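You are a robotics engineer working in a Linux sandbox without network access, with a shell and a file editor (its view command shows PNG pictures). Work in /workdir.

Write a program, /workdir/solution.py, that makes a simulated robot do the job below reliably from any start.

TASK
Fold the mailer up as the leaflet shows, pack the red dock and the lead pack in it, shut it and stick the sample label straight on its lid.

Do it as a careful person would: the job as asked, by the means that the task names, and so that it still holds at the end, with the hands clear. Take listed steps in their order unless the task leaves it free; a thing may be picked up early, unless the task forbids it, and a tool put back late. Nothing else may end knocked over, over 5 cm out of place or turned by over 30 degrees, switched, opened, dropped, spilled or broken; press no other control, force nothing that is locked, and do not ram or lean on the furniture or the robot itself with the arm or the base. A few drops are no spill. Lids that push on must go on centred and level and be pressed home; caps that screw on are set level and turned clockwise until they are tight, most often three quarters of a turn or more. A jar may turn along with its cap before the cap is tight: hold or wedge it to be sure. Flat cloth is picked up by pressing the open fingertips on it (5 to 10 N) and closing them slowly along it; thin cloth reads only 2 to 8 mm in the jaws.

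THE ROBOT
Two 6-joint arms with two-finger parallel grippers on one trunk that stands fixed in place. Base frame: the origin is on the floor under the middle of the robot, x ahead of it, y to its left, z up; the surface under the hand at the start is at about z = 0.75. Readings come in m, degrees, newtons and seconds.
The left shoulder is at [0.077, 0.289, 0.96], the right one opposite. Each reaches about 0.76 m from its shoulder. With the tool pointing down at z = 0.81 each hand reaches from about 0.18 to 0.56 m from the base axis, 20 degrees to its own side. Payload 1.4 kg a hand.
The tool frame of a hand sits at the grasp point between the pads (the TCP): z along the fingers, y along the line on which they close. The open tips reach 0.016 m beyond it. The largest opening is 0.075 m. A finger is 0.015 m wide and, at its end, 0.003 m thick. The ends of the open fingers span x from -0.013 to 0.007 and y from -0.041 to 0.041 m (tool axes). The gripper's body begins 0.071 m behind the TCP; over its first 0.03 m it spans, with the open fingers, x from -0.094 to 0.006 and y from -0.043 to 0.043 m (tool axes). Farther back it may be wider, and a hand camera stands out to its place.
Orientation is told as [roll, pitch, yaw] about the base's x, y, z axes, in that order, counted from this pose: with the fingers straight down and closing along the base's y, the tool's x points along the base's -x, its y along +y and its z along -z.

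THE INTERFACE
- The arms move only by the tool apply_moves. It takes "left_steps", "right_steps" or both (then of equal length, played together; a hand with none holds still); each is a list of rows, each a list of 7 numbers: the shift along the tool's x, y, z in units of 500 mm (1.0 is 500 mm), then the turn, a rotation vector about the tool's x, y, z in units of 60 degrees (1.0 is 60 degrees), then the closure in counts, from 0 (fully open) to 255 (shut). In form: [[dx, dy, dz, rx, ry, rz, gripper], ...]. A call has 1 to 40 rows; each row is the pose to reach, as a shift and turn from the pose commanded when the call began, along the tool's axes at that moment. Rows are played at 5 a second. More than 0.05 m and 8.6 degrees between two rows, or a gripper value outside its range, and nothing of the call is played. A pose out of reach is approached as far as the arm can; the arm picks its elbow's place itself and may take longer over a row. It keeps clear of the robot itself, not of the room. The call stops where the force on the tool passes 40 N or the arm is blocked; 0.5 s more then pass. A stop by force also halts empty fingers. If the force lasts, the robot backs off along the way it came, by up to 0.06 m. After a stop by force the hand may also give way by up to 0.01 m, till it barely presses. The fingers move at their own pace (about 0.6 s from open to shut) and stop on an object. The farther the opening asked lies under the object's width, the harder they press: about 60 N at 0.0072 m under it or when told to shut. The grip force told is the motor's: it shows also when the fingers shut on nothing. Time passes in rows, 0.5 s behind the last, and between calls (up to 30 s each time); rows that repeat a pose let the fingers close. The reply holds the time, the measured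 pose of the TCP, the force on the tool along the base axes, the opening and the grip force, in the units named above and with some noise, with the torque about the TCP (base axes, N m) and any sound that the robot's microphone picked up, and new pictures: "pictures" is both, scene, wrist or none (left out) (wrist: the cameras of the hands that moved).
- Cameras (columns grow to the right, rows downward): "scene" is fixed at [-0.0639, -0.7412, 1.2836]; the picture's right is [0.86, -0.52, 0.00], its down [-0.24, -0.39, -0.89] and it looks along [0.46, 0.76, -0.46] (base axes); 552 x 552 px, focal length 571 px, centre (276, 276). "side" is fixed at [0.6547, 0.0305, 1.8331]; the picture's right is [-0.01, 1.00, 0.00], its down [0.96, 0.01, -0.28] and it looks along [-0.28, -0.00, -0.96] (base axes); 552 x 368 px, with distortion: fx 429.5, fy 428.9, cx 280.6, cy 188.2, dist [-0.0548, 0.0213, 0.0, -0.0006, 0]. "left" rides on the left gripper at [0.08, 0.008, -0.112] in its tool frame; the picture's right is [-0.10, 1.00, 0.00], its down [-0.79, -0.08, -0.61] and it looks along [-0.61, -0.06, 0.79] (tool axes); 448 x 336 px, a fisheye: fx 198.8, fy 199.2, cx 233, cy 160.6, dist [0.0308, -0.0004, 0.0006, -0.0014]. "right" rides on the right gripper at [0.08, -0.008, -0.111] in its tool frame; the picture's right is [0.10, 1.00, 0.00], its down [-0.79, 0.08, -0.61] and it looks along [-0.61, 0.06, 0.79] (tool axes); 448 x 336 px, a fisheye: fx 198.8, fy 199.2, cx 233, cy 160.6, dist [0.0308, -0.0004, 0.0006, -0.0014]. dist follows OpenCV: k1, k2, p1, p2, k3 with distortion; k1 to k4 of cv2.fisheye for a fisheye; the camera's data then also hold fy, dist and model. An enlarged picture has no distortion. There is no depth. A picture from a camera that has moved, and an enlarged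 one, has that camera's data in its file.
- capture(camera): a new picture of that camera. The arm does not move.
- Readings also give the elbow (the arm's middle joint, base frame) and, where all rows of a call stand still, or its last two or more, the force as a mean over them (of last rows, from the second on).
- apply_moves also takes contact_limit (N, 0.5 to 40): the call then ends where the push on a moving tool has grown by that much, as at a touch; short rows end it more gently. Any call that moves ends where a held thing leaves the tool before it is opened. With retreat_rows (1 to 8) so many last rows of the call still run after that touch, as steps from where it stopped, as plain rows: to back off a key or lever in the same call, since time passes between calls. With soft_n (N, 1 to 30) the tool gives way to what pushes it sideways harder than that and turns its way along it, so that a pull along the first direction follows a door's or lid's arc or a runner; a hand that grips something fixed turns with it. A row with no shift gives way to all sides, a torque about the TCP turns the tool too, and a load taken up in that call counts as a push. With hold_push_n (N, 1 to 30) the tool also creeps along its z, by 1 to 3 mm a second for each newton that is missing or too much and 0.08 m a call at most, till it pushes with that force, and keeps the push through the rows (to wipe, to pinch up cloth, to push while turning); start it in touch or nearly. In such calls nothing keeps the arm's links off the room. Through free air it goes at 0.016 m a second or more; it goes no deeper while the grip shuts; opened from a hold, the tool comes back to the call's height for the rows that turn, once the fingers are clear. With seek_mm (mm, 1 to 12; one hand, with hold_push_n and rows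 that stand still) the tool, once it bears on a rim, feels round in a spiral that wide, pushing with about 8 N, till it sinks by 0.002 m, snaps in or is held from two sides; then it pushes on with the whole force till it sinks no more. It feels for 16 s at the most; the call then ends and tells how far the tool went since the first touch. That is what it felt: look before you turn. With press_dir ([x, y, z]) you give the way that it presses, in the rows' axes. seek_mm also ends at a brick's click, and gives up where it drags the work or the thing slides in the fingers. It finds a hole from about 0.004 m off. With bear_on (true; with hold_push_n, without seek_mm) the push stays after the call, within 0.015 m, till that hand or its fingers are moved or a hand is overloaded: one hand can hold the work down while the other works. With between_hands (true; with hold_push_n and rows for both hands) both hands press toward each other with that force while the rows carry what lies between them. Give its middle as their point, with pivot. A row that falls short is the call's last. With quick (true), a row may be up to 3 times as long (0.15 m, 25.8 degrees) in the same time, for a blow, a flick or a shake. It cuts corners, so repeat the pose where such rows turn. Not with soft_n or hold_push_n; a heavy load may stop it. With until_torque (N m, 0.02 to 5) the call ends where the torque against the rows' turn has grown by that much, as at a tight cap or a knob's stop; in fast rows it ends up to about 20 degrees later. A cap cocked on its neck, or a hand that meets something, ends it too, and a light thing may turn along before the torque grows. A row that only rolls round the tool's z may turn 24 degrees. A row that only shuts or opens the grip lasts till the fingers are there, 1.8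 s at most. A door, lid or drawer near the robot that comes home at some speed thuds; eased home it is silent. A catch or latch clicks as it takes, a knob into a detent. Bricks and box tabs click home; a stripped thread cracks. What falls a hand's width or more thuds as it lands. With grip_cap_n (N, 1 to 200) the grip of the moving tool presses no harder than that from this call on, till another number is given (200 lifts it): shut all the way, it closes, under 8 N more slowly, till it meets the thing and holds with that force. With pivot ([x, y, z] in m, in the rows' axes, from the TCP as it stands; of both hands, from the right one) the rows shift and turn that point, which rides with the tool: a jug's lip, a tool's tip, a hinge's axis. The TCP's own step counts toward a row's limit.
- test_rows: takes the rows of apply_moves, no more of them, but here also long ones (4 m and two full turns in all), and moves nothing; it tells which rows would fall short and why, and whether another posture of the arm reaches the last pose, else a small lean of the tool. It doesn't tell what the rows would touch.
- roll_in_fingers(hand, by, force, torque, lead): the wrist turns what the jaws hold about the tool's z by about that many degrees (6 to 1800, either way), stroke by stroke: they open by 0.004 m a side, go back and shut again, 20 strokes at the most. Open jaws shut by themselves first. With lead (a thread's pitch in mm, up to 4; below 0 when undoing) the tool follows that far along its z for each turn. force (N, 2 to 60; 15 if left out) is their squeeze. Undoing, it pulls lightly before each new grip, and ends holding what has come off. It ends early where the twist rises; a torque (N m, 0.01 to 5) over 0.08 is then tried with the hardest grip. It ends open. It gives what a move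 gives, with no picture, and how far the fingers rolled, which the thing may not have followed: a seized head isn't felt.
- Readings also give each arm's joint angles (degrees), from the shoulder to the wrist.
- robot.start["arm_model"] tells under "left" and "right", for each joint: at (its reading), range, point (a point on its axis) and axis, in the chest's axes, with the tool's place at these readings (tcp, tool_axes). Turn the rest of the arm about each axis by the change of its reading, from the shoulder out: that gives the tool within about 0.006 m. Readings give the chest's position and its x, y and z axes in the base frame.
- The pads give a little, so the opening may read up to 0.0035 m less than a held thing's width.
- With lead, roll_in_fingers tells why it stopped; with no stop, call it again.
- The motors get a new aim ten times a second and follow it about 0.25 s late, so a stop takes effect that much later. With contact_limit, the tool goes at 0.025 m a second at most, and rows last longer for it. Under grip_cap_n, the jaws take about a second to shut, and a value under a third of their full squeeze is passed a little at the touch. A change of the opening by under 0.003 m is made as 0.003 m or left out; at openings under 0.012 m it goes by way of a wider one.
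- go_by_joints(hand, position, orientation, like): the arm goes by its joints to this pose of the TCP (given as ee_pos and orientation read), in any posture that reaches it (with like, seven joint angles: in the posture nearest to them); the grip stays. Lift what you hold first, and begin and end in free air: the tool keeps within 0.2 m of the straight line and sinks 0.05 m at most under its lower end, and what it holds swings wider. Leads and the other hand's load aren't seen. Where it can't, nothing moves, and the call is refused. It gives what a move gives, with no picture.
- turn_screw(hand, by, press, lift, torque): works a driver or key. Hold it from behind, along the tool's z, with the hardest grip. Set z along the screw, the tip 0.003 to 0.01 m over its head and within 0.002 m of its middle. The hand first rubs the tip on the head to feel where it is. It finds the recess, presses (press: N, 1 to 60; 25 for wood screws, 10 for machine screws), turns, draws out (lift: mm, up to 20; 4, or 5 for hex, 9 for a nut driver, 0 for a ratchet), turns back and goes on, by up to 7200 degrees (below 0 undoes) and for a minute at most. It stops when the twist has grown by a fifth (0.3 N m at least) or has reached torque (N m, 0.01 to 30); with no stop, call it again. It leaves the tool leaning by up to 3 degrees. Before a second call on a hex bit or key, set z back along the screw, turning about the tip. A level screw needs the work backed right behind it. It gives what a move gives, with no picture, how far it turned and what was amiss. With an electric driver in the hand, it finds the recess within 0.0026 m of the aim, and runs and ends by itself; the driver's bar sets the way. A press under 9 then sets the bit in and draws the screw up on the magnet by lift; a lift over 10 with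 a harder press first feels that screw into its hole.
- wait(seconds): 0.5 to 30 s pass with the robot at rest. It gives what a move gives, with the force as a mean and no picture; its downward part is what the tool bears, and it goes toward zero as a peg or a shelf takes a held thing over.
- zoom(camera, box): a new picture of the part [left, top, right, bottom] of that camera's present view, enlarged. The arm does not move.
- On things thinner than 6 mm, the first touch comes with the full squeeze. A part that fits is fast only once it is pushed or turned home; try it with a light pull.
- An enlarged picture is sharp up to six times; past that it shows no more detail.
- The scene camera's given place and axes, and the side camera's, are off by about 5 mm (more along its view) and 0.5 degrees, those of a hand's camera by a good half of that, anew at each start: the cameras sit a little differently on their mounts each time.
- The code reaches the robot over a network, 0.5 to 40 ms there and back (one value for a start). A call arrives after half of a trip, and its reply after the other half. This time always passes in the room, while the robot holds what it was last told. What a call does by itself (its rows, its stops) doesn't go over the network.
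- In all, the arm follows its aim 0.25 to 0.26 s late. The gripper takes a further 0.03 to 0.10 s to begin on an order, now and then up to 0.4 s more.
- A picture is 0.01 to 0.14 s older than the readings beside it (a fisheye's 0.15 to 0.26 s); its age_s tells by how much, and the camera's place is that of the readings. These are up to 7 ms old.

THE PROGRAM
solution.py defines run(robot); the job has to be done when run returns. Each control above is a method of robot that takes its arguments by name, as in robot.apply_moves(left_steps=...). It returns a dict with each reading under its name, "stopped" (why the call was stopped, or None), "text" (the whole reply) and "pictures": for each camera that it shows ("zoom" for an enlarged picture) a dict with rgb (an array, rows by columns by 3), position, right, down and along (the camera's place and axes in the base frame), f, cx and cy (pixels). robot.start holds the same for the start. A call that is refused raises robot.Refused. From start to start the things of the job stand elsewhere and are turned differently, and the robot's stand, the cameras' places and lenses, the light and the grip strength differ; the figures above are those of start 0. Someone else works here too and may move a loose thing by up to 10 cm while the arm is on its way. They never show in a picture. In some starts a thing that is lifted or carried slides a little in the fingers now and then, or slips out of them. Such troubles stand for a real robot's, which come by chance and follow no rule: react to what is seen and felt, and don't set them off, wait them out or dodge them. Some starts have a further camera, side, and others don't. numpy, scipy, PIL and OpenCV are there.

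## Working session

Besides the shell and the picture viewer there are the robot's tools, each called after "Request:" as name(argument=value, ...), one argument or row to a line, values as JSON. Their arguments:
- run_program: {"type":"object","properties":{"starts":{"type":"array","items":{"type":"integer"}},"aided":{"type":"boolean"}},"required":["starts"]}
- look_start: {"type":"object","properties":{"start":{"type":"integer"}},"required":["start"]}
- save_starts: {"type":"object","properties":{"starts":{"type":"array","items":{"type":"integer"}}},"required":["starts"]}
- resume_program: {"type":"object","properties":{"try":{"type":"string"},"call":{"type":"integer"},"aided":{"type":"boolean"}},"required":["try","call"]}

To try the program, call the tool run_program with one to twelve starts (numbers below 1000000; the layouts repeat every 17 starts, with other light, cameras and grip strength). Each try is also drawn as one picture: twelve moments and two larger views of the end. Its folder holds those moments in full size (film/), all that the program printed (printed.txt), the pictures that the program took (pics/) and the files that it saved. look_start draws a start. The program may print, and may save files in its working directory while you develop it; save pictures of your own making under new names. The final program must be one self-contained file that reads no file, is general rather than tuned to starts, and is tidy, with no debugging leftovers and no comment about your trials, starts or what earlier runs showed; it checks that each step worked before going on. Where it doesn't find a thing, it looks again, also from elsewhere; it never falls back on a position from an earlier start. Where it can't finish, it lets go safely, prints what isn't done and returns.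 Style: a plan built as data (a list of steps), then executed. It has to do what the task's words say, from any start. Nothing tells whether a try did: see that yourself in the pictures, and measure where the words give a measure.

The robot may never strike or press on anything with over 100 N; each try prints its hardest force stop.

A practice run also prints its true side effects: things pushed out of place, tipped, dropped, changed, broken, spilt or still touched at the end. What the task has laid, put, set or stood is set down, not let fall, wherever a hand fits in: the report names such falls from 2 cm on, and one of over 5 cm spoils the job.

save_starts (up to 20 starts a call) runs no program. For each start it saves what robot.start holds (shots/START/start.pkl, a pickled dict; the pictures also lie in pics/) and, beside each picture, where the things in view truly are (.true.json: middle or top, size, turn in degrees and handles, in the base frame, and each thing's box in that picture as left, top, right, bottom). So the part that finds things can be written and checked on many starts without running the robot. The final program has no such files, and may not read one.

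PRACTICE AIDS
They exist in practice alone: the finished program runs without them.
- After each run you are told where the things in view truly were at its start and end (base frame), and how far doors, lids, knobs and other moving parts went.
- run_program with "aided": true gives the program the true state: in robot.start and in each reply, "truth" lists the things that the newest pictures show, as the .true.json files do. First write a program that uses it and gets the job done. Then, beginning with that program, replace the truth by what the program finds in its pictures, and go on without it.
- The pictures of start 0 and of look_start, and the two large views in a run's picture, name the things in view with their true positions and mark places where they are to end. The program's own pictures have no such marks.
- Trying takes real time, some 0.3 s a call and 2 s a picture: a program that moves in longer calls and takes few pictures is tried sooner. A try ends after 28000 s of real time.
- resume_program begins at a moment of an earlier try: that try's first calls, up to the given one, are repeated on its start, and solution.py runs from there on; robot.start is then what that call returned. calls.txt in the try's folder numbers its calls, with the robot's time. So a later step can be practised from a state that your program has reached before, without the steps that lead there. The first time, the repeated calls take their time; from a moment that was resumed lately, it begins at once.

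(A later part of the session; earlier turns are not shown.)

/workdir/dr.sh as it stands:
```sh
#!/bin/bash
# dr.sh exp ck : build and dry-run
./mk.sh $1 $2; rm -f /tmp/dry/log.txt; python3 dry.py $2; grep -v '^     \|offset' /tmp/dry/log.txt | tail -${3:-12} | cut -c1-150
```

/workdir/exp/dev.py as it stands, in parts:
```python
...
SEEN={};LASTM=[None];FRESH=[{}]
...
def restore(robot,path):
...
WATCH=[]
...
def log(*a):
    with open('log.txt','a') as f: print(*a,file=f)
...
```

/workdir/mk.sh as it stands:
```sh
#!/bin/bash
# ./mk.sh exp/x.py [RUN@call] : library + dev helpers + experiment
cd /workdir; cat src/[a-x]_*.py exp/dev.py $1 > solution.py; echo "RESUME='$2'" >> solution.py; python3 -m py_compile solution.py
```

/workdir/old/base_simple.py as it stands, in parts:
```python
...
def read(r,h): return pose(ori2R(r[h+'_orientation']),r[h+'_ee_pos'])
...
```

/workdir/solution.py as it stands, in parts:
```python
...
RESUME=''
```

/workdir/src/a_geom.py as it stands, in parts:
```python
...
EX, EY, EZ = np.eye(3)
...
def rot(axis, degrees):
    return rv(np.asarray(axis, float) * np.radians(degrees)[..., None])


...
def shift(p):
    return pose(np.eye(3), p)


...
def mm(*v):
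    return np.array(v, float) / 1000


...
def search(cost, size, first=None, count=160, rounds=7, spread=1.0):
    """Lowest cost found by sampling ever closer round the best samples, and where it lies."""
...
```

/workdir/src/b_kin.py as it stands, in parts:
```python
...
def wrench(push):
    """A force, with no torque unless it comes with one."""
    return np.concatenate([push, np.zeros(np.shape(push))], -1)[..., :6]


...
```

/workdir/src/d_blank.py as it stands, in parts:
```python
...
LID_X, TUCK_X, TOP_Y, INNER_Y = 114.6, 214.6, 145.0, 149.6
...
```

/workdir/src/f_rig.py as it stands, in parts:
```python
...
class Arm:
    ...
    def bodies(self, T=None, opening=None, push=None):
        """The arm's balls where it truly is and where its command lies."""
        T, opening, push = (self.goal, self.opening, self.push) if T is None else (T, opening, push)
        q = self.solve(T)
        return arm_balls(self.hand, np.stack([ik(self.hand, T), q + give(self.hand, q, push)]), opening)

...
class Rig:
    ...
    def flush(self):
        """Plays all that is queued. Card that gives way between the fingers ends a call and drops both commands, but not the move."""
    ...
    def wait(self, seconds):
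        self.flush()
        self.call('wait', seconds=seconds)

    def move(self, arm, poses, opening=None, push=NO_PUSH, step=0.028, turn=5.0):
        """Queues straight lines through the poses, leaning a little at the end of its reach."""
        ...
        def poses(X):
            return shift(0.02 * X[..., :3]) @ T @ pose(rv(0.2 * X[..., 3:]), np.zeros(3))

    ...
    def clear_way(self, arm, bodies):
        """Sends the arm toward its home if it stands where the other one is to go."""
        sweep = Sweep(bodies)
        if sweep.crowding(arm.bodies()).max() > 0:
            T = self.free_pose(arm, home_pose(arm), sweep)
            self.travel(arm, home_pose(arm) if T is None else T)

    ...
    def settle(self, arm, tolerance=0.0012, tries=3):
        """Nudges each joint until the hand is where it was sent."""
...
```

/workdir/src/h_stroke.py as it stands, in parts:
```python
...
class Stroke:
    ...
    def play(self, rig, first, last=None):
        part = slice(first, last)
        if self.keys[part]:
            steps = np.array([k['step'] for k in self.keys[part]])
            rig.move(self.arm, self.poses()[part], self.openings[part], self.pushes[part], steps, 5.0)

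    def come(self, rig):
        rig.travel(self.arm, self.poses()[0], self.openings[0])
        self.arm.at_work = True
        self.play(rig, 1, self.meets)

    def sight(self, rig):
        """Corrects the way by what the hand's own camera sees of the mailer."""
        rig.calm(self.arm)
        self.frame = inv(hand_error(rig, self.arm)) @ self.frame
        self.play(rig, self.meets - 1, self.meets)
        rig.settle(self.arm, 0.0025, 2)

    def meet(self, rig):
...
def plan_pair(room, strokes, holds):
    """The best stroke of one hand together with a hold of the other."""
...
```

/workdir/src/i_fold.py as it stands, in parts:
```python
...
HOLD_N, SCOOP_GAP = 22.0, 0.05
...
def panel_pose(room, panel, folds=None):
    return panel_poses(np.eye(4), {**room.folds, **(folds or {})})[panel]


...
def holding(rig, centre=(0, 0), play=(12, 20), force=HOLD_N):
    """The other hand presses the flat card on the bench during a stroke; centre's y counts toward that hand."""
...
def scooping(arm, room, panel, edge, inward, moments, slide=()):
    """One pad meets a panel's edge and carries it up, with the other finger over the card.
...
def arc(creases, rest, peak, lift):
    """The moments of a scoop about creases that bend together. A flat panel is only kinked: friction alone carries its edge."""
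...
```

```bash
cd /workdir && cat src/h_stroke.py src/f_rig.py
```

```text
# ---------------------------------------------------------------- strokes
PAD, TIPS = mm(5.5, 0, 0), mm(5.5, 2.5, 0)       # half the size of a pad's end and of the shut fingertips


def key(point, axes, opening=SHUT, push=NO_PUSH, folds=None, finger=0, half=TIPS, toward=-EZ, against=None, share=0.0,
        back=0.0, moved=np.eye(4), step=0.008, ways=(), feel=(), squeeze=None):
    """One moment of a stroke: the hand, turned like axes, has its fingertips at point.

    finger (1 or -1) means the inner end of one finger instead. Of a patch of that half size, the corner is meant that
    leads toward; against is a panel's slab that the fingers must stay behind. share blends the stroke's first and
    last free turn, back draws the hand back along its fingers, and moved then carries the whole pose along.
    step is how far a row goes on the way there; ways are the directions in which the work holds the hand back,
    and feel those in which a touch tells where the work truly is."""
    return dict(point=np.array(point, float), axes=axes, opening=opening, push=wrench(push), folds=folds or {},
                finger=finger, half=half, toward=toward, against=against, share=share, back=back, moved=moved, step=step, squeeze=squeeze,
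                ways=np.reshape(ways, (-1, 3)), feel=np.reshape(feel, (-1, 3)))


def overlap(k, R, p):
    """How far the fingers reach through the panel that they push."""
    balls = np.concatenate([(FINGER + [0, k['opening'] / 2, 0, 0]) * [1, s, 1, 1] for s in (1, -1) if s * k['finger'] >= 0])
    centres = apply(pose(R, p), balls[:, :3])
    beside = np.maximum((centres @ k['against'][:8, :3].T + k['against'][:8, 3]).max(-1) - 0.003, 0)
    return np.maximum(((centres - k['point']) @ k['toward'] + balls[:, 3] - 0.001 - 3 * beside).max(-1), 0)


class Stroke:
    """A hand's way, told in the frame of the work, with some freedom in how the hand is turned.

    It comes through free air, meets the work, works and leaves: four lists of keys.
    freedom holds rotation vectors (degrees) for its beginning and its end; slide holds shifts of the whole way."""

    def __init__(self, arm, frame, parts, freedom, touching, slide=(), reach=0.03):
        self.arm, self.frame, self.keys, self.touching, self.reach = arm, frame, sum(parts, []), touching, reach
        self.meets, self.works, self.leaves, _ = np.cumsum([len(part) for part in parts])
        self.freedom = [np.radians(np.reshape(f, (-1, 3))) for f in freedom]
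        self.slide = np.reshape(slide, (-1, 3))
        self.size = sum(map(len, self.freedom)) + len(self.slide)
        self.x, self.price = np.zeros(self.size), np.full(self.size, 0.03)
        self.openings = np.array([k['opening'] for k in self.keys])

    @property
    def pushes(self):
        return np.array([k['push'] for k in self.keys]) @ np.kron(np.eye(2), self.frame[:3, :3].T)

    def poses(self, X=None):
        if X is None:
            return self.poses(self.x[None])[:, 0]
        first, change, slide = np.split(2 * np.tanh(X / 2), np.cumsum([len(f) for f in self.freedom]), 1)
        first, poses = rv(first @ self.freedom[0]), []
        for k in self.keys:
            R = (rv(k['share'] * change @ self.freedom[1]) @ first if k['share'] else first) @ k['axes']
            corner = k['finger'] * k['opening'] / 2 * EY + k['half'] * np.tanh(8 * k['toward'] @ R)
            p = k['point'] + slide @ self.slide - turned(R, corner)
            if k['against'] is not None:
                p = p - overlap(k, R, p)[:, None] * k['toward']
            poses.append(self.frame @ k['moved'] @ pose(R, p - k['back'] * R[..., 2]))
        return np.array(poses)

    def play(self, rig, first, last=None):
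        part = slice(first, last)
        if self.keys[part]:
            steps = np.array([k['step'] for k in self.keys[part]])
            rig.move(self.arm, self.poses()[part], self.openings[part], self.pushes[part], steps, 5.0)

    def come(self, rig):
        rig.travel(self.arm, self.poses()[0], self.openings[0])
        self.arm.at_work = True
        self.play(rig, 1, self.meets)

    def sight(self, rig):
        """Corrects the way by what the hand's own camera sees of the mailer."""
        rig.calm(self.arm)
        self.frame = inv(hand_error(rig, self.arm)) @ self.frame
        self.play(rig, self.meets - 1, self.meets)
        rig.settle(self.arm, 0.0025, 2)

    def meet(self, rig):
        arm = self.arm
        for n in range(self.meets, self.works):
            self.play(rig, n, n + 1)
            feel = self.keys[n]['feel'] @ self.frame[:3, :3].T
            for _ in range(3 * len(feel)):
                rig.flush()
                short = np.clip(feel @ (arm.pose - arm.goal)[:3, 3], -0.005, 0.005)
                self.frame = shift(short @ feel) @ self.frame
                log('    feel', (short * 1e3).round(1))  # DEV
                if short.min() > -0.001 or len(feel) > 1:
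                    break
                self.play(rig, n, n + 1)

    def begin(self, rig):
        if self.tight > 0.9:
            why(self, rig.room)  # DEV
            raise NoRoom('there is no room for the %s hand' % self.arm.hand)
        self.come(rig)
        self.sight(rig)
        self.meet(rig)

    def work(self, rig):
        """Plays key by key, pushing on harder where the hand is held back. False if the hand lost its way."""
        arm, poses, extra = self.arm, self.poses(), np.zeros(3)
        for n in range(self.works, self.leaves):
            k = self.keys[n]
            ways = k['ways'] @ self.frame[:3, :3].T
            extra, rig.squeeze = ways @ extra @ ways, k['squeeze'] or rig.squeeze
            for _ in range(3 if n == self.leaves - 1 else 1):
                rig.move(arm, poses[n], k['opening'], self.pushes[n] + wrench(extra), k['step'], 5.0)
                rig.flush()
                miss = (arm.goal - arm.pose)[:3, 3]
                log('    ', n, '@%d' % rig.robot.n, (miss @ self.frame[:3, :3] * 1e3).round(), (ways @ extra).round(1), ang(rig, *k['folds']), [round(a) for a in k['folds'].values() if np.ndim(a) == 0], ang(rig, *WATCH), 'w', round(arm.width * 1e3), round(k['opening'] * 1e3))  # DEV
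                snap(rig)  # DEV
                if norm(miss) > 0.025:
                    return False
                leads = give(arm.hand, arm.aim, ways)
                extra = np.clip(ways @ extra + 0.8 * np.linalg.solve(leads * STIFFNESS @ leads.T, ways @ miss), -5, 5) @ ways
                if norm(ways @ miss) < 0.003:
                    break
        return True

    def leave(self, rig):
        if self.arm.at_work:
            self.play(rig, self.leaves)
        self.arm.at_work = False

    def bodies(self):
        return self.arm.bodies(self.poses(), self.openings, self.pushes)

    def tightness(self, X, room, others=None, weight=1.0, moves=None):
        """How tight the way is at each key: 0 with room to spare, 1 at a touch or a joint's stop."""
        arm, tight = self.arm, []
        for n, (k, T, push) in enumerate(zip(self.keys, self.poses(X), self.pushes)):
            q = ik(arm.hand, T if moves is None else moves @ T)
            balls, led = arm_balls(arm.hand, q, k['opening']), q - arm.offset + give(arm.hand, q, push)
            touching = self.touching if self.meets <= n < len(self.keys) - 1 else ()
            leading = arm_balls(arm.hand, led, k['opening'])
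            parts = [room.crowding(balls, k['folds'], touching, self.reach, moves), strain(q - arm.offset), strain(led), near_trunk(leading)]
            if k['against'] is None:
                parts.append(1 - T[:, :3, 2] @ (self.frame @ k['moved'])[:3, :3] @ k['toward'] / 0.15)
            if others is not None:
                parts += [weight * others.crowding(balls), weight * others.crowding(leading)]
            tight.append(np.max(parts, 0))
        return np.array(tight)

    def choose(self, room, others=None, weight=1.0, spread=1.0):
        """Picks the free turns that leave the most room; others is the other arm's sweep."""
        def cost(X):
            tight = self.tightness(X, room, others, weight) ** 2
            return tight.max(0) + 0.3 * tight.mean(0) + X ** 2 @ self.price
        self.cost, self.x = search(cost, self.size, self.x, count=40, rounds=5, spread=spread)
        self.tight = self.tightness(self.x[None], room, others).max()
        return self


def best_of(strokes, room, others=None):
    return min((s.choose(room, others) for s in strokes), key=lambda s: s.cost)


def plan_pair(room, strokes, holds):
    """The best stroke of one hand together with a hold of the other."""
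    pairs, strokes = [], sorted((s.choose(room) for s in strokes), key=lambda s: s.cost)
    for attempt in range(4):
        for stroke in map(copy.copy, strokes):
            if pairs and stroke.cost > pairs[0][0] - 0.05:
                break
            hold = holds(stroke)
            if attempt % 2:
                stroke.choose(room, Sweep(hold.choose(room).bodies()), 0.2)
            for weight in (0.3, 1.0):
                hold.choose(room, Sweep(stroke.bodies()), weight, 0.8)
                stroke.choose(room, Sweep(hold.bodies()), weight, 0.7)
                if hold.tight < 0.3:
                    break
            hold.tight = hold.tightness(hold.x[None], room, Sweep(stroke.bodies())).max()
            pairs = sorted(pairs + [(stroke.cost + hold.cost, stroke, hold)], key=lambda pair: pair[0])
        _, stroke, hold = pairs[0]
        if not 0.5 + 0.1 * attempt < max(stroke.tight, hold.tight) < 2.5 - 0.5 * attempt:
            break
    log('   plan', stroke.arm.hand, attempt, round(stroke.tight, 2), stroke.x.round(1), round(hold.tight, 2), hold.x.round(1))  # DEV
    return stroke, hold


# ---------------------------------------------------------------- motion
NO_PUSH, FULL_SQUEEZE = np.zeros(3), 200
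LEANS = rot(unit(RANDOM.standard_normal((1500, 3))), np.linspace(0, 45, 1500))


class Arm:
    """One arm: its readings, its command, and how its true pose differs from what is read."""

    def __init__(self, hand, reading):
        self.hand, self.s = hand, SIDE[hand]
        self.offset, self.lean, self.mount = np.zeros(6), np.zeros(6), np.eye(4)
        self.opening, self.sent_opening, self.at_work, self.load = OPEN, OPEN, False, None
        self.update(reading)
        self.relax()

    def update(self, reading):
        h = self.hand
        self.told = pose(tool_axes(*reading[h + '_orientation']), reading[h + '_ee_pos']) @ TIP
        self.q = ik(h, self.told)
        self.width = reading[h + '_gripper_width']
        self.force = np.array(reading[h + '_contact_force'], float)

    def relax(self):
        """The command has become the measured pose."""
        self.command, self.aim, self.push, self.queue = self.q.copy(), self.q.copy(), NO_PUSH, np.zeros((0, 7))

    def error(self, q, lean=0.0):
        return self.offset + SAG * gravity_load(self.hand, q) - BACKLASH * lean

    def true_pose(self, q, lean=0.0):
        return fk(self.hand, q + self.error(q, lean))

    @property
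    def pose(self):
        return self.true_pose(self.q, self.lean)

    @property
    def goal(self):
        return self.true_pose(self.aim)

    def solve(self, T):
        """Joint readings at which the hand truly is at T."""
        q = ik(self.hand, T)
        return q - self.error(q)

    def within_reach(self, T, margin=8):
        """T, leaned about the fingertips no more than the arm needs, or None."""
        leaned = pose(LEANS @ T[:3, :3], T[:3, 3])
        fine = joint_margin(self.solve(leaned)) > margin
        return leaned[fine.argmax()] if fine.any() else None

    def bodies(self, T=None, opening=None, push=None):
        """The arm's balls where it truly is and where its command lies."""
        T, opening, push = (self.goal, self.opening, self.push) if T is None else (T, opening, push)
        q = self.solve(T)
        return arm_balls(self.hand, np.stack([ik(self.hand, T), q + give(self.hand, q, push)]), opening)

    def commands(self, q, openings, pushes):
        """The joint command for each step of a way: led by friction and by the push."""
        leans, last = [], self.aim if self.push.any() or len(self.queue) else self.q
        for step in q:
            self.lean = np.clip(self.lean + (step - last) / np.radians(0.2), -1, 1)
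            leans.append(self.lean)
            last = step
        self.aim, self.push, self.opening = q[-1], pushes[-1], openings[-1]
        return np.c_[q + (0.85 * FRICTION + BACKLASH) * np.array(leans) + give(self.hand, q, pushes), openings]

    def queued(self, count=0):
        """The last command sent and those that wait, the last one repeated till so many wait."""
        rows = np.r_[[[*self.command, self.sent_opening]], self.queue]
        return rows[np.minimum(np.arange(max(count + 1, len(rows))), len(rows) - 1)]

    def rows(self, count):
        """Takes so many commands off the queue, as rows."""
        commands, self.queue = self.queued(count)[1:count + 1], self.queue[count:]
        D = TIP @ inv(fk(self.hand, self.command)) @ fk(self.hand, commands[:, :6]) @ inv(TIP)
        self.command, self.sent_opening = commands[-1, :6], commands[-1, 6]
        closure = np.clip(255 * (1 - commands[:, 6] / OPEN), 0, 255)
        return np.c_[D[:, :3, 3] / 0.5, np.degrees(log_rot(D[:, :3, :3])) / 60, closure].tolist()


def resample(values, counts):
    """Each stretch between two rows of values cut into so many steps."""
    return np.concatenate([np.linspace(a, b, n + 1)[1:] for a, b, n in zip(values, values[1:], counts)])


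def steps_for(poses, step, turn):
    distance, angle = gap(poses[:-1], poses[1:])
    return np.ceil(np.maximum(np.maximum(distance / step, angle / turn), 1e-6)).astype(int)


class Rig:
    """Both arms, the cameras and the room."""

    def __init__(self, robot):
        self.robot, self.reply, self.room, self.clicks, self.squeeze = robot, robot.start, Room(), 0, FULL_SQUEEZE
        self.arms = {hand: Arm(hand, robot.start) for hand in SIDE}
        self.left, self.right = self.arms.values()

    def other(self, arm):
        return self.right if arm is self.left else self.left

    def call(self, name, **arguments):
        try:
            reply = getattr(self.robot, name)(**arguments)
        except self.robot.Refused as refusal:
            if name == 'apply_moves':
                self.relax()
            raise Trouble('a call was refused: %s' % refusal) from None
        if 'left_ee_pos' in reply:
            for line in reply['text'].split('\n'):  # DEV
                if line and not line.startswith(('t:', 'left_', 'right_', 'chest', 'left joints', 'right joints')):  # DEV
                    log('   !', self.robot.n, line[:170])  # DEV
            self.reply = reply
            self.clicks += len(re.findall('heard:.*click', reply['text']))
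            for arm in self.arms.values():
                arm.update(reply)
        return reply

    def enqueue(self, arm, commands):
        """Queues joint commands in rows that are short enough, as early as the other arm's queue leaves room for them."""
        other, commands = self.other(arm), np.r_[arm.queued()[-1:], commands]
        commands = resample(commands, steps_for(fk(arm.hand, commands[:, :6]) @ inv(TIP), 0.046, 8.2))
        start, theirs = len(arm.queue), other.queue[len(arm.queue):]
        if len(theirs):
            mine, theirs = arm_balls(arm.hand, commands[:, :6], commands[:, 6]), arm_balls(other.hand, theirs[:, :6], theirs[:, 6])
            apart = np.array([(norm(theirs[:, :, None] - balls) - RADII[:, None] - RADII).min((1, 2)) for balls in mine])
            row, their_row = np.nonzero(apart < np.minimum(0.03, apart[:, -1:] - 0.003))
            start += min(max(their_row - row + 3, default=0), len(theirs))
        arm.queue = np.r_[arm.queued(start)[1:], commands]

    def flush(self):
        """Plays all that is queued. Card that gives way between the fingers ends a call and drops both commands, but not the move."""
        while count := min(40, max(len(arm.queue) for arm in self.arms.values())):
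            queues = {arm: arm.queued() for arm in self.arms.values()}
            reply = self.call('apply_moves', **{arm.hand + '_steps': arm.rows(count) for arm in queues if len(arm.queue)}, grip_cap_n=self.squeeze)
            if gave_way := re.search(r'row (\d+).*left the tool', reply['stopped'] or ''):
                for arm in queues:
                    arm.command, arm.queue = arm.q.copy(), arm.queue[:0]
                for arm, queue in queues.items():
                    self.enqueue(arm, queue[min(int(gave_way[1]), len(queue) - 1):])
            elif reply['stopped'] or 'out of reach' in reply['text']:
                self.relax()
                raise Trouble('a move fell short: %s' % (reply['stopped'] or 'out of reach'))

    def relax(self):
        """Sends each hand to where it is, so that its command is known again."""
        for hand, arm in self.arms.items():
            with contextlib.suppress(Trouble):
                self.call('go_by_joints', hand=hand, position=list(self.reply[hand + '_ee_pos']), orientation=list(self.reply[hand + '_orientation']))
            arm.relax()

    def wait(self, seconds):
        self.flush()
        self.call('wait', seconds=seconds)

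    def move(self, arm, poses, opening=None, push=NO_PUSH, step=0.028, turn=5.0):
        """Queues straight lines through the poses, leaning a little at the end of its reach."""
        poses = np.r_[[arm.goal], np.reshape(poses, (-1, 4, 4))]
        for k in np.nonzero(joint_margin(arm.solve(poses)) < 1.5)[0]:
            if k and (leaned := arm.within_reach(poses[k], 2.5)) is not None and gap(leaned, poses[k])[1] < 8:
                poses[k] = leaned
        extras = np.zeros((len(poses), 7))
        extras[0], extras[1:, 0], extras[1:, 1:] = [arm.opening, *wrench(arm.push)], arm.opening if opening is None else opening, wrench(push)
        change, swing = np.diff(extras, axis=0), np.degrees(abs(np.diff(arm.solve(poses), axis=0))).max(1)
        counts = np.ceil(np.max([steps_for(poses, step, turn), norm(change[:, 1:4] / [2.5, 2.5, 5.5]), abs(change[:, 0]) / 0.014, swing / 6], 0)).astype(int)
        q = arm.solve(np.concatenate([blend(A, B, np.arange(1, n + 1) / n) for A, B, n in zip(poses, poses[1:], counts)]))
        if joint_margin(q).min() < 1:
            raise Trouble('the %s hand cannot reach %s' % (arm.hand, np.round(poses[-1, :3, 3], 2)))
        extras = resample(extras, counts)
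        self.enqueue(arm, arm.commands(q, extras[:, 0], extras[:, 1:]))

    def travel(self, arm, T, opening=None, touching=()):
        """Queues a curve through free air to T that keeps the arm clear."""
        opening = arm.opening if opening is None else opening
        first, last, others = arm.aim, arm.solve(T), Sweep(self.other(arm).bodies())
        if joint_margin(last) < 1:
            raise Trouble('the %s hand cannot reach %s' % (arm.hand, np.round(T[:3, 3], 2)))
        scale = np.radians([12, 12, 15, 15, 15, 20])

        def curve(X, t):
            t = t[:, None]
            return first + (last - first) * t + 3 * t * (1 - t) * scale * ((1 - t) * X[:, None, :6] + t * X[:, None, 6:])

        def opening_at(t):
            return arm.opening + (opening - arm.opening) * np.clip(3 * t - 1, 0, 1)

        def tightness(X):
            t = (1 - np.cos(np.linspace(0, np.pi, 22))) / 2
            q = curve(X, t)
            balls = arm_balls(arm.hand, q + arm.error((first + last) / 2), opening_at(t))
            balls = balls.reshape(-1, *balls.shape[2:])
            tight = np.maximum(self.room.crowding(balls, touching=touching), others.crowding(balls)).reshape(len(X), -1)
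            tips = balls[:, 0].reshape(len(X), -1, 3)
            away = np.minimum(norm(tips - tips[:, :1]), norm(tips - tips[:, -1:]))
            loose = self.room.crowding(balls - np.clip(0.3 * away, 0, 0.02).reshape(-1, 1, 1) * EZ, touching=touching).reshape(len(X), -1)
            return np.maximum(np.maximum(tight, 0.6 * np.minimum(loose, 1.5)), strain(q))

        def cost(X):
            tight = tightness(X)
            return (tight ** 2).max(1) + (tight ** 2).mean(1) + 0.01 * (X ** 2).sum(1)
        x = np.zeros(12)
        straight = tightness(x[None])[0]
        if straight.max() > max(0.3, straight[0], straight[-1]) + 0.05:
            x = search(cost, 12, count=24, rounds=6)[1]
            if tightness(x[None]).max() > max(0.92, straight[0] + 0.1):
                raise Trouble('no way for the %s hand to %s' % (arm.hand, np.round(T[:3, 3], 2)))
        t = np.linspace(0, 1, 41)
        distance, angle = gap(*(lambda P: (P[:-1], P[1:]))(fk(arm.hand, curve(x[None], t)[0])))
        length = np.r_[0, np.cumsum(np.maximum(distance / 0.038, angle / 7.0) + 1e-6)]
        n = int(np.ceil(length[-1])) + 1
        even = np.arange(1, n + 1) / n
        t = np.interp(length[-1] * (even - 0.1 * np.sin(2 * np.pi * even) / np.pi), length, t)
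        self.enqueue(arm, arm.commands(curve(x[None], t)[0], opening_at(t), np.zeros((n, 3))))

    def free_pose(self, arm, T, others=None):
        """The pose nearest to T in which the arm has room, or None."""
        T = arm.within_reach(T)
        if T is None:
            return None
        others = others or Sweep(self.other(arm).bodies())

        def poses(X):
            return shift(0.02 * X[..., :3]) @ T @ pose(rv(0.2 * X[..., 3:]), np.zeros(3))

        def tightness(X):
            q = ik(arm.hand, poses(X))
            balls = arm_balls(arm.hand, q, OPEN)
            return np.max([strain(q - arm.offset), self.room.crowding(balls), others.crowding(balls)], 0)
        if tightness(np.zeros((1, 6))) < 0.4:
            return T
        x = search(lambda X: 30 * tightness(X) ** 2 + (X ** 2).sum(1), 6, count=30, rounds=5)[1]
        return poses(x) if tightness(x[None]) < 0.6 else None

    def rise(self, arm, height=0.05):
        """Draws the hand back along its fingers and upward."""
        T = arm.goal
        T = shift(height * unit(EZ - T[:3, 2])) @ T
        leaned = arm.within_reach(T, 3)
        self.move(arm, T if leaned is None else leaned, step=0.015)

    def clear_way(self, arm, bodies):
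        """Sends the arm toward its home if it stands where the other one is to go."""
        sweep = Sweep(bodies)
        if sweep.crowding(arm.bodies()).max() > 0:
            T = self.free_pose(arm, home_pose(arm), sweep)
            self.travel(arm, home_pose(arm) if T is None else T)

    def grip(self, arm, opening, squeeze=FULL_SQUEEZE):
        """The squeeze holds till the next grip."""
        self.flush()
        self.squeeze = squeeze
        self.move(arm, [arm.goal] * 3, opening, arm.push)
        self.flush()

    def calm(self, arm):
        """Queues a rest that is long enough for a sharp picture."""
        self.move(arm, [arm.goal] * 3)

    def settle(self, arm, tolerance=0.0012, tries=3):
        """Nudges each joint until the hand is where it was sent."""
        self.flush()
        for _ in range(tries):
            if gap(arm.pose, arm.goal)[0] < tolerance:
                break
            miss = arm.aim + BACKLASH * arm.lean - arm.q
            onward = miss * arm.lean > 0
            back = ~onward & (np.abs(miss) > np.radians([0.3, 0.15, 0.17, 0.3, 0.4, 0.6]))
            arm.lean = np.where(back, np.sign(miss), arm.lean)
            lead = arm.command + miss * (onward | back) + back * (1.5 * FRICTION + 2 * BACKLASH) * arm.lean
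            self.enqueue(arm, [[*lead, arm.opening]])
            self.flush()

    def hand_view(self, arm, box=None):
        """A picture from a hand at rest, placed by the arm's true pose."""
        self.flush()
        if box is None:
            view = View(self.call('capture', camera=arm.hand)['pictures'][arm.hand])
        else:
            view = View(self.call('zoom', camera=arm.hand, box=list(box))['pictures']['zoom'])
        view.T = arm.pose @ arm.mount @ inv(arm.told) @ view.told
        return view
```

```bash
cd /workdir && ls runs | awk -F_start '{print $1, $2, $2%17}' | awk '$3==15||$3==6||$3==16' | tr '\n' ';'; echo; cat > /tmp/kinks.py <<'E'
import glob,re,sys
rows=[]
for d in sorted(glob.glob('/workdir/runs/0[678]*')):
    try: L=open(d+'/log.txt').read().split('## ')
    except: continue
    st=int(d.split('start')[1].split('_')[0]);out=[]
    for b in L:
        if b.startswith('raise the front') and '[6]' in b:
            p=re.search(r'plan (\w+) \d \S+ (\[.*?\])',b)
            a=re.findall(r'@\d+ \[(.*?)\] \[.*?\] (-?\d+) \[(\d+)\]',b)
            out.append('%s%s:%s'%(p[1][0],'' ,max(int(x[1]) for x in a))+('L' if 'lost' in b else ''))
    if out: rows.append((st%17,st,d[-12:-8],' '.join(out)))
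for r in sorted(rows): print(*r)
E
python3 /tmp/kinks.py
```

```text
062 23 6;062 32 15;074 40 6;081 49 15;081 50 16;081 57 6;082 6 6;083 66 15;083 74 6;
0 17 /062 l:26
0 34 /074 l:4 l:1 l:23
0 51 /081 l:24
0 68 /083 l:9L l:24
1 18 /061 l:2 l:17
1 35 /074 l:3 l:30
1 52 /081 l:24
1 69 /083 l:3L l:4L l:25
2 19 /061 r:1 r:25
2 19 /062 r:32
2 36 /074 r:19
2 53 /081 r:1L r:25
3 3 s/06 l:31
3 20 /062 l:27
3 37 /074 l:1 l:32
3 54 /081 l:29
3 71 /083 l:29
4 21 /062 l:28
4 38 /074 l:33
4 55 /081 l:28
5 5 s/06 r:1 r:6 r:12
5 39 /074 r:1 r:94
5 56 /081 r:35
5 73 /083 r:30
6 23 /062 r:26
6 40 /074 r:25
6 57 /081 r:26
6 74 /083 r:3L r:2L r:2L r:23
7 41 /074 l:28
7 58 /083 l:18L
8 25 /062 l:25
8 42 /074 l:27 r:25
8 59 /083 l:26 r:26
9 26 /062 r:35
9 43 /074 r:1 r:26
9 60 /083 r:28
10 44 /074 r:16 r:17
10 61 /083 r:27 l:29
11 45 /074 l:1 l:1 l:27
11 62 /083 l:20L
12 46 /081 l:26
13 13 /061 l:1 l:25
13 47 /081 l:1L l:21
13 64 /083 l:30
14 48 /081 l:1L l:26
15 32 /062 r:1 r:1 l:31
15 49 /081 l:19
15 66 /083 r:0L r:0L r:0L r:0L r:0L r:0L r:1L r:0L r:0L r:0L r:0L r:0L r:0L r:0L
```

```bash
cd /workdir && cat > /tmp/kinks.py <<'E'
import glob,re,sys
import numpy as np
R={}
for d in sorted(glob.glob('/workdir/runs/0[78]*')):
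    try: L=open(d+'/log.txt').read().split('## ')
    except: continue
    st=int(d.split('start')[1].split('_')[0])
    for b in L:
        kind=b.split('\n')[0]
        if ('[6]' in b or '[6, 6]' in b) and not kind.startswith('roll'):
            p=re.findall(r'plan (\w+) \d \S+ \[(.*?)\]',b)[-1]
            a=re.findall(r'@\d+ \[(.*?)\] \[.*?\] (\S+) \[(.*?)\]',b)
            if not a: continue
            best=max(sum(int(v) for v in x[1].split('/') if int(v)>-90) for x in a)
            R.setdefault(kind[:9],[]).append((float(p[1].split()[0]),best,p[0][0],st))
for k,v in R.items():
    print(k,len(v),'ok',sum(x[1]>12 for x in v))
    print('  ok ',' '.join('%s%d:%.1f'%(x[2],x[3],x[0]) for x in sorted(v) if x[1]>12 and abs(x[0])>0.15), '| small:',sum(x[1]>12 and abs(x[0])<=0.15 for x in v))
    print('  bad',' '.join('%s%d:%.1f'%(x[2],x[3],x[0]) for x in sorted(v) if x[1]<=12))
E
python3 /tmp/kinks.py; cat src/b_kin.py
```

```text
raise the 69 ok 38
  ok  l62:-1.0 l45:-0.4 l34:-0.2 l68:-0.2 r40:0.2 r60:0.2 r39:0.2 r44:1.0 r44:1.0 | small: 29
  bad l45:-0.4 l45:-0.4 l34:-0.2 l34:-0.2 l37:-0.1 l68:-0.1 l47:-0.0 l48:0.0 r53:0.0 r74:0.0 r74:0.0 l35:-0.0 l69:-0.0 r74:0.0 l69:-0.0 r39:0.2 r43:0.2 r66:0.3 r66:0.3 r66:0.3 r66:0.3 r66:0.3 r66:0.4 r66:0.4 r66:0.4 r66:0.4 r66:0.4 r66:0.4 r66:0.4 r66:0.4 r66:0.4
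lift a wi 34 ok 29
  ok  r39:-2.9 r56:-2.4 r58:-2.3 r69:-2.3 r52:-1.4 r60:-1.4 r35:-1.2 r68:-1.0 r36:-0.5 r53:-0.5 r62:-0.4 r45:-0.2 l73:0.3 l55:0.4 l43:0.5 l38:0.5 l41:0.5 l34:0.6 l51:0.6 l47:0.6 l54:0.7 l37:0.8 l46:0.8 l71:0.8 l64:1.1 l48:1.5 | small: 3
  bad l41:0.5 l34:0.6 l34:0.6 l51:0.6 l48:1.5
kink the  100 ok 88
  ok  l57:-1.4 l57:-1.2 l71:-0.7 r36:-0.3 l45:0.4 l62:0.4 l34:1.0 l40:1.2 | small: 80
  bad r57:0.0 r57:0.0 r57:0.0 r57:0.0 r57:0.0 r57:0.0 r57:0.0 r57:0.0 r57:0.0 r57:0.0 r56:0.0 l34:0.5
fold in t 7 ok 6
  ok  l60:-0.4 l58:-0.3 l59:-0.3 l40:-0.3 r60:0.2 r40:0.9 | small: 0
  bad l42:-0.6
# ---------------------------------------------------------------- arm model
# A hand's pose has the tool's axes and its origin between the fingertips.
SIDE = {'left': 1, 'right': -1}
JOINT_RANGE = np.radians([[-148, 173], [-88, 118], [22, 175], [-88, 88], [2, 178], [-118, 118]])
FRICTION = np.radians([0.35, 1.1, 0.65, 0.68, 0.8, 0.65])     # how far a joint trails its command
BACKLASH = np.radians([0.19, 0.05, 0.06, 0.1, 0.12, 0.14])
STIFFNESS = np.array([80.0, 80, 80, 10, 10, 10])              # N m per radian
SAG = np.radians([0, 0.1, 0.22, 0.2, 0.5, 0])                 # per N m of gravity load
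TIP = shift(mm(1, 0, 16))                                     # from the TCP
OPEN, SHUT = 0.075, 0.0


def arm_chain(s):
    points = np.array([[.06, .3 * s, .9191], [.08, .3 * s, .96], [.08, .3 * s, 1.224],
                       [.02, .3 * s, 1.469], [.02, .3 * s, 1.543], [.02, .3 * s, 1.543]])
    axes = np.array([-s * EZ, EY, EY, EY, -s * EX, EY])
    return points, axes, pose([[1, 0, 0], [0, 0, -s], [0, s, 0]], [.064, .1337 * s, 1.543]) @ TIP


CHAIN = {hand: arm_chain(s) for hand, s in SIDE.items()}


def link_moves(hand, q):
    """How each link has moved from its place in the stretched arm."""
    points, axes, _ = CHAIN[hand]
    T = turn_about(points, axes, np.degrees(q))
    for j in range(1, 6):
        T[..., j, :, :] = T[..., j - 1, :, :] @ T[..., j, :, :]
    return T


def fk(hand, q):
    return link_moves(hand, q)[..., 5, :, :] @ CHAIN[hand][2]


def ik(hand, T):
    """Joint angles for poses of the hand; out of reach, the elbow passes its range."""
    s, x, z = SIDE[hand], T[..., :3, 0], T[..., :3, 2]
    wrist = T[..., :3, 3] - 0.045 * x - 0.1823 * z - [0.06, 0.3 * s, 0.96]
    heading = np.arctan2(wrist[..., 1], wrist[..., 0])
    ahead = np.stack([np.cos(heading), np.sin(heading), 0 * heading], -1)
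    pitch = np.arctan2((z * ahead).sum(-1), z[..., 2]) % (2 * np.pi)
    x0 = ahead * np.cos(pitch)[..., None] - EZ * np.sin(pitch)[..., None]
    r, h = norm(wrist[..., :2]) - 0.02 - 0.074 * np.sin(pitch), wrist[..., 2] - 0.074 * np.cos(pitch)
    upper, fore = 0.264, np.hypot(0.06, 0.245)
    c = (r * r + h * h - upper ** 2 - fore ** 2) / (2 * upper * fore)
    bend = np.arccos(np.clip(c, -1, 1)) - np.maximum(c - 1, 0)
    q2, q3 = np.arctan2(r, h) - np.arctan2(fore * np.sin(bend), upper + fore * np.cos(bend)), bend + np.arctan2(0.06, 0.245)
    return np.stack([-s * heading, q2, q3, pitch - q2 - q3, np.arccos(np.clip(-s * np.cross(ahead, z)[..., 2], -1, 1)),
                     np.arctan2(-s * (x * np.cross(z, x0)).sum(-1), (x * x0).sum(-1))], -1)


def joint_margin(q):
    """Degrees left to the nearest joint stop."""
    return np.degrees(np.minimum(q - JOINT_RANGE[:, 0], JOINT_RANGE[:, 1] - q).min(-1))


def joint_lines(hand, q):
    T, (points, axes, tool) = link_moves(hand, q), CHAIN[hand]
    return turned(T[..., :3, :3], points) + T[..., :3, 3], turned(T[..., :3, :3], axes), T[..., 5, :, :] @ tool


def gravity_load(hand, q):
    P, A, T = joint_lines(hand, q)
    masses = [(P[..., 1:3, :].mean(-2), 1.2, 2), (P[..., 2:4, :].mean(-2), 1.0, 3),
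              (P[..., 4, :] + 0.04 * SIDE[hand] * A[..., 4, :], 0.4, 4), (apply(T, mm(-45, 0, -126)), 0.9, 6)]
    return sum(9.81 * mass * np.cross(centre[..., None, :] - P, A)[..., 2] * (np.arange(6) < n) for centre, mass, n in masses)


def wrench(push):
    """A force, with no torque unless it comes with one."""
    return np.concatenate([push, np.zeros(np.shape(push))], -1)[..., :6]


def give(hand, q, push):
    """How far each joint's command must lead for the fingertips to push with that force (and torque)."""
    P, A, T = joint_lines(hand, q)
    return turned(np.concatenate([np.cross(A, T[..., None, :3, 3] - P), A], -1), wrench(push)) / STIFFNESS


def beads(a, b, radius, n):
    """A row of balls from a to b: x, y, z and radius, given in mm."""
    return np.linspace([*a, np.ravel(radius)[0]], [*b, np.ravel(radius)[-1]], n) / 1000


# The arm as balls: one finger and the hand in the hand's axes, the links as in the stretched left arm.
FINGER = np.concatenate([beads((3, 1.3, -3), (2, 3, -28), (2.5, 4.5), 4), beads((-3, 1.3, -3), (-13, 3, -28), (2.5, 4.5), 4),
                         beads((-1, 5, -42), (-5, 10, -66), (7, 12), 3), beads((-23, 5, -42), (-62, 10, -68), (7, 12), 4),
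                         beads((-82, 11, -83), (-8, 11, -83), 14, 4)])
HAND = np.concatenate([beads((-45, 0, -150), (-45, 0, -125), 34, 2), beads((84, 0, -135), (84, 0, -135), 21, 1),
                       beads((5, 0, -150), (52, 0, -141), 11, 3), beads((-85, 0, -115), (-85, 0, -115), 24, 1)]
                      + [beads((-76, y, -102), (-12, y, -102), 19, 3) for y in (-29, 0, 29)])
LINKS = {4: beads((20, 305, 1543), (20, 270, 1543), 38, 2), 3: beads((-20, 300, 1500), (-45, 300, 1543), 40, 2),
         2: beads((20, 300, 1469), (20, 300, 1224), 42, 7), 1: beads((80, 300, 1224), (80, 300, 1030), 48, 4)}
RADII = np.concatenate([FINGER, FINGER, HAND, *LINKS.values()])[:, 3]
FROM_TIP = np.r_[-FINGER[:, 2], -FINGER[:, 2], -HAND[:, 2], np.full(sum(map(len, LINKS.values())), 0.2)]


def arm_balls(hand, q, opening):
    """Centres of the arm's balls."""
    T = link_moves(hand, q)
    finger = FINGER[:, :3] + np.asarray(opening, float)[..., None, None] * EY / 2
    tool = T[..., 5, :, :] @ CHAIN[hand][2]
    return np.concatenate([apply(tool, finger), apply(tool, finger * [1, -1, 1]), apply(tool, HAND[:, :3])]
                          + [apply(T[..., j, :, :], balls[:, :3] * [1, SIDE[hand], 1]) for j, balls in LINKS.items()], -2)
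```

```bash
cd /workdir && sed -n 38,58p runs/083_start66/calls.txt | cut -c1-100; grep -A12 '## raise the front' runs/083_start74/log.txt | head -64 | cut -c1-110; cat exp/m1.py; cat dry.py | head -50
```

```text
38 45.6 s capture
39 45.6 s capture
40 45.6 s capture
41 45.7 s capture
42 48.5 s apply_moves
43 48.5 s capture
44 48.5 s capture
45 48.5 s capture
46 48.6 s capture
47 64.1 s apply_moves
48 64.1 s capture
49 64.9 s apply_moves
50 65.7 s apply_moves
51 67.0 s apply_moves
52 67.7 s apply_moves
53 68.8 s apply_moves
54 69.6 s apply_moves
55 70.3 s apply_moves
56 71.0 s apply_moves
57 71.7 s apply_moves
58 74.1 s apply_moves
## raise the front wall
   plan right 0 0.09 [0. 0. 0. 0. 0.] 0.24 [-0.8  0.9 -0.1  0.3  0.1]
   near 0.59 [-1.1 -0.6 -2.6] [-0.7 -0.1 -0. ]
    feel [-1.1]
    feel [0.]
    feel [ 1.9 -2. ]
     4 @51 [-1. -0.  3.] [0.] 3 [6] 3/0 w 50 50
     5 @52 [-40.  -3. -14.] [0.7] 0 [13] 0/0 w 50 50
TROUBLE the right hand lost its way
== @60 t84 q0.65/1 front=2 FEL=2 M 347 48 32
## raise the front wall
   plan right 0 0.13 [0. 0. 0. 0. 0.] 0.03 [-1.   0.5 -0.4 -0.2  0.3]
   near 0.61 [ 0.  -1.7 -2. ] [-0.1  0.3  0. ]
    feel [-0.8]
    feel [2.1 0.4]
     4 @67 [-0. -0.  1.] [0.] 2 [6] 2/0 w 50 50
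     5 @68 [-39.  -6. -16.] [0.2] 0 [13] 0/0 w 50 50
TROUBLE the right hand lost its way
== @76 t108 q0.65/1 front=2 FEL=2 M 347 48 32
## raise the front wall
   plan right 0 0.0 [0. 0. 0. 0. 0.] 0.01 [-0.9  0.5 -0.3  0.2  0.4]
   near 0.61 [0.  0.6 1.6] [ 0.4  0.9 -0.1]
    feel [3.1]
    feel [ 2.4 -1.1]
     4 @82 [ 0. -0.  2.] [0.] 2 [6] 2/0 w 50 50
     5 @83 [-21.  -3.  -5.] [0.4] 0 [13] 0/0 w 50 50
     6 @84 [-55.  -4. -17.] [-1.6] 0 [20] 0/0 w 50 50
TROUBLE the right hand lost its way
== @92 t131 q0.63/1 front=2 M 347 48 32
## raise the front wall
   plan right 0 0.0 [0. 0. 0. 0. 0.] 0.01 [-0.8  0.8 -0.1  0.3  0.5]
   near 0.66 [ 0.1 -1.9 -2.6] [-0.4 -0.   0.1]
    feel [-1.3]
    feel [-0.1]
    feel [ 2.5 -1.7]
     4 @100 [-0.  0.  3.] [0.] 1 [6] 1/0 w 50 50
     5 @101 [-1.  0.  2.] [0.7] 9 [13] 9/0 w 50 50
     6 @102 [-0.  1.  3.] [1.] 15 [20] 15/0 w 50 50
     7 @103 [-1.  1.  1.] [1.4] 23 [27] 23/0 w 50 50
== @109 t154 q0.65/1 front=9 FEL=2 M 349 49 32
## raise the front wall
   plan right 0 0.0 [0. 0. 0. 0. 0.] 0.0 [-1.2  1.2 -0.  -0.6 -0.4]
   near 0.63 [ 0.7 -0.5  0.5] [0.5 0.9 0.1]
    feel [2.]
    feel [ 2.  -1.8]
     4 @115 [ 1. -1.  3.] [0.] 7 [14] 7/0 w 50 50
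     5 @116 [ 2. -0.  3.] [0.7] 17 [25] 17/0 w 50 50
     6 @117 [3. 0. 0.] [1.2] 35 [40] 35/0 w 50 50
     7 @118 [-5. -0. -5.] [1.4] 61 [56] 61/0 w 50 50
     8 @119 [-17.  -1.  -5.] [0.8] 89 [72] 89/0 w 50 50
     9 @120 [-6. -1. -1.] [-0.6] 98 [90] 98/0 w 50 50
     9 @121 [-4. -1. -1.] [-1.2] 96 [90] 96/0 w 50 50
     9 @122 [-2. -1. -0.] [-1.5] 94 [90] 94/0 w 50 50
def main(robot):
    rig=restore(robot,RESUME)[0];room=rig.room
    WATCH[:]=['front','back'];FILM[:]=['scene'];FILMED[:]=['xx'];TMAX[0]=1500
    if room.worked:
        room.folds.update(zip(room.worked,(50,30,72)));look(rig)
    room.tried['roll in the right wall']=2
    execute(rig,[s for s in PLAN if s.stage=='walls'])
"""dry.py RUN/ck.pkl : runs solution.py on an ideal fake robot (reach check only)"""
import sys,pickle,io,contextlib,traceback,os
import numpy as np
G={'__name__':'sol'};exec(compile(open('/workdir/solution.py').read(),'solution.py','exec'),G)
globals().update({k:G[k] for k in('fk','ik','pose','rv','Rotation','DOWN','FRICTION','BACKLASH')})
n,arms,fixed,extra,*_=G['load_state'](sys.argv[1])
S=pickle.load(open('/workdir/shots/9/start.pkl','rb'))
class Fake:
    class Refused(Exception): pass
    def __init__(s):
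        s.q={h:a['q'].copy() for h,a in arms.items()};s.t=0;s.w={h:a['width'] for h,a in arms.items()};s.start=s.reply()
    def reply(s):
        r={'text':'heard: click' if RIG and any(len(a.push)>3 and a.push[2]<-20 and a.push[3:].any() for a in RIG[0].arms.values()) else '','stopped':None,'t':s.t,'truth':[],'pictures':dict(S['pictures'],zoom=S['pictures']['scene'])}
        for h,q in s.q.items():
            T=fk(h,q)@G['inv'](G['TIP']);r[h+'_ee_pos']=T[:3,3];r[h+'_orientation']=Rotation.from_matrix(T[:3,:3]@DOWN).as_euler('xyz',degrees=True)
            r[h+'_joint angles']=np.insert(np.degrees(q),2,0);r[h+'_gripper_width']=s.w[h];r[h+'_contact_force']=r[h+'_mean force']=r[h+'_torque']=[0,0,0];r[h+'_gripper_force']=0
        return r
    def apply_moves(s,**k):
        for h in s.q:
            if h+'_steps' in k:
                rows=np.array(k[h+'_steps']);assert len(rows)<=40
                Ds=[np.eye(4)]+[pose(rv(np.radians(60*r[3:6])),0.5*r[:3]) for r in rows]
                for A,B in zip(Ds,Ds[1:]):
                    d,a=G['gap'](A,B)
                    if d>0.05 or a>8.6: print('ROW TOO LONG',h,d,a)
                s.w[h]=0.075*(1-rows[-1,6]/255);n=len(rows)
                s.q[h]=RIG[0].arms[h].aim.copy()
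        s.t+=0.5+0.2*n
        return s.reply()
    def __getattr__(s,k): return lambda **kw:s.reply()
RIG=[];_i=G['Rig'].__init__
def init(self,*a): _i(self,*a);RIG[:]=[self]
G['Rig'].__init__=init;G['hand_error']=lambda *a:np.eye(4)
def _look(rig): G['watch'](rig);rig.room.worked={};rig.room.folds['lid']+=45*(rig.room.folds['lid']==45);G['report'](rig)
G['PLAN'][:]=[s._replace(check=_look) if s.check is G['look'] else s for s in G['PLAN']];G['look']=_look;G['survey']=lambda rig:0
G['close_up']=lambda rig,*a:[]
G['fit_label']=lambda c,T,s:T
G['find_thing']=lambda c,name:RIG[0].room.places.get(name)
G['check_load']=lambda *a:0;G['PLAN'][:]=[s._replace(check=_look) if s.check is G['look_at_lid'] else s for s in G['PLAN']]
os.makedirs('/tmp/dry',exist_ok=True);os.chdir('/tmp/dry')
f=Fake();out=io.StringIO()
try:
    with contextlib.redirect_stdout(out): G['run'](f)
    print('dry ok, t=%.0f'%f.t, out.getvalue()[-int(sys.argv[2]):] if len(sys.argv)>2 else '')
except Exception: print(out.getvalue()[-300:]);print(''.join(traceback.format_exc().splitlines(True)[3:])[-700:])
for l in out.getvalue().splitlines():
    if 'TOO LONG' in l or 'CLASH' in l: print(l)
```

```bash
cd /workdir && cat > exp/q1.py <<'E'
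def main(robot):
    rig=restore(robot,RESUME)[0];room=rig.room
    WATCH[:]=['front']
    strokes=[s for arm in rig.arms.values() for s in scooping(arm,room,'front',mm(-LID_X,arm.s*36,0),EX,arc(['front'],0,90,2.8),[mm(0,8,0)])]
    st,hold=plan_pair(room,strokes,holding(rig,(12,0)));arm=st.arm
    rig.clear_way(arm,hold.bodies());hold.come(rig);hold.meet(rig);st.come(rig);st.sight(rig)
    frame=st.frame;x0=st.x.copy();keys=st.keys
    V=[(4,0,1,0,2),(4,0,.5,0,2),(4,0,1.6,0,2),(4,0,1,1,2),(4,0,.5,1,2),(4,0,1,0,6),(0,0,1,0,2),(-4,0,1,0,2),(9,0,1,0,2),
       (4,4,1,0,2),(4,-4,1,0,2),(4,4,.5,0,2),(4,4,1,1,2),(0,4,1,0,2),(0,4,.5,1,2),(4,12,1,0,2),(0,12,.5,1,2),(4,4,1.6,0,2),(4,4,1,0,6)]
    for fl,sl,ps,fast,dn in V:
        st.frame=frame;st.x=np.r_[sl/15,0,0,0,x0[4]]
        st.keys=[dict(k,axes=rot(-EY,fl-4)@k['axes']) for k in keys]
        for n in (st.meets,st.meets+1): st.keys[n]['push']=wrench(np.array([3.5*ps*(n>st.meets),0,-dn]))
        st.play(rig,1,2);rig.settle(arm,0.0025,2);st.meet(rig);out=[]
        for n,a in zip(range(st.works,st.leaves),(6,13)):
            T=panel_pose(room,'front',{'front':a})
            push=T[:3,:3]@(ps*(3+0.085*2.8*a)*EX+(2.8*a/20+(a>6)*1.0)*EZ)
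            rig.move(arm,st.poses()[n],SCOOP_GAP,st.frame[:3,:3]@push,0.008,5.0)
            if not fast or a>6: rig.flush();out+=[round(SEEN['front'],1),((arm.goal-arm.pose)[:3,3]@st.frame[:3,:3]*1e3).round()[::2]]
        rig.wait(1);out.append(round(SEEN['front'],1))
        log('V',fl,sl,ps,fast,dn,*out)
        rig.move(arm,shift(0.012*EZ)@st.poses()[1],SCOOP_GAP,step=0.015);rig.flush()
        if SEEN['front']>1.5: log('rest',SEEN['front'])
E
./dr.sh exp/q1.py 083_start66@42 5
```

```text
dry ok, t=10 
    try: main(robot)
  File "solution.py", line 2805, in main
    if not fast or a>6: rig.flush();out+=[round(SEEN['front'],1),((arm.goal-arm.pose)[:3,3]@st.frame[:3,:3]*1e3).round()[::2]]
KeyError: 'front'
```

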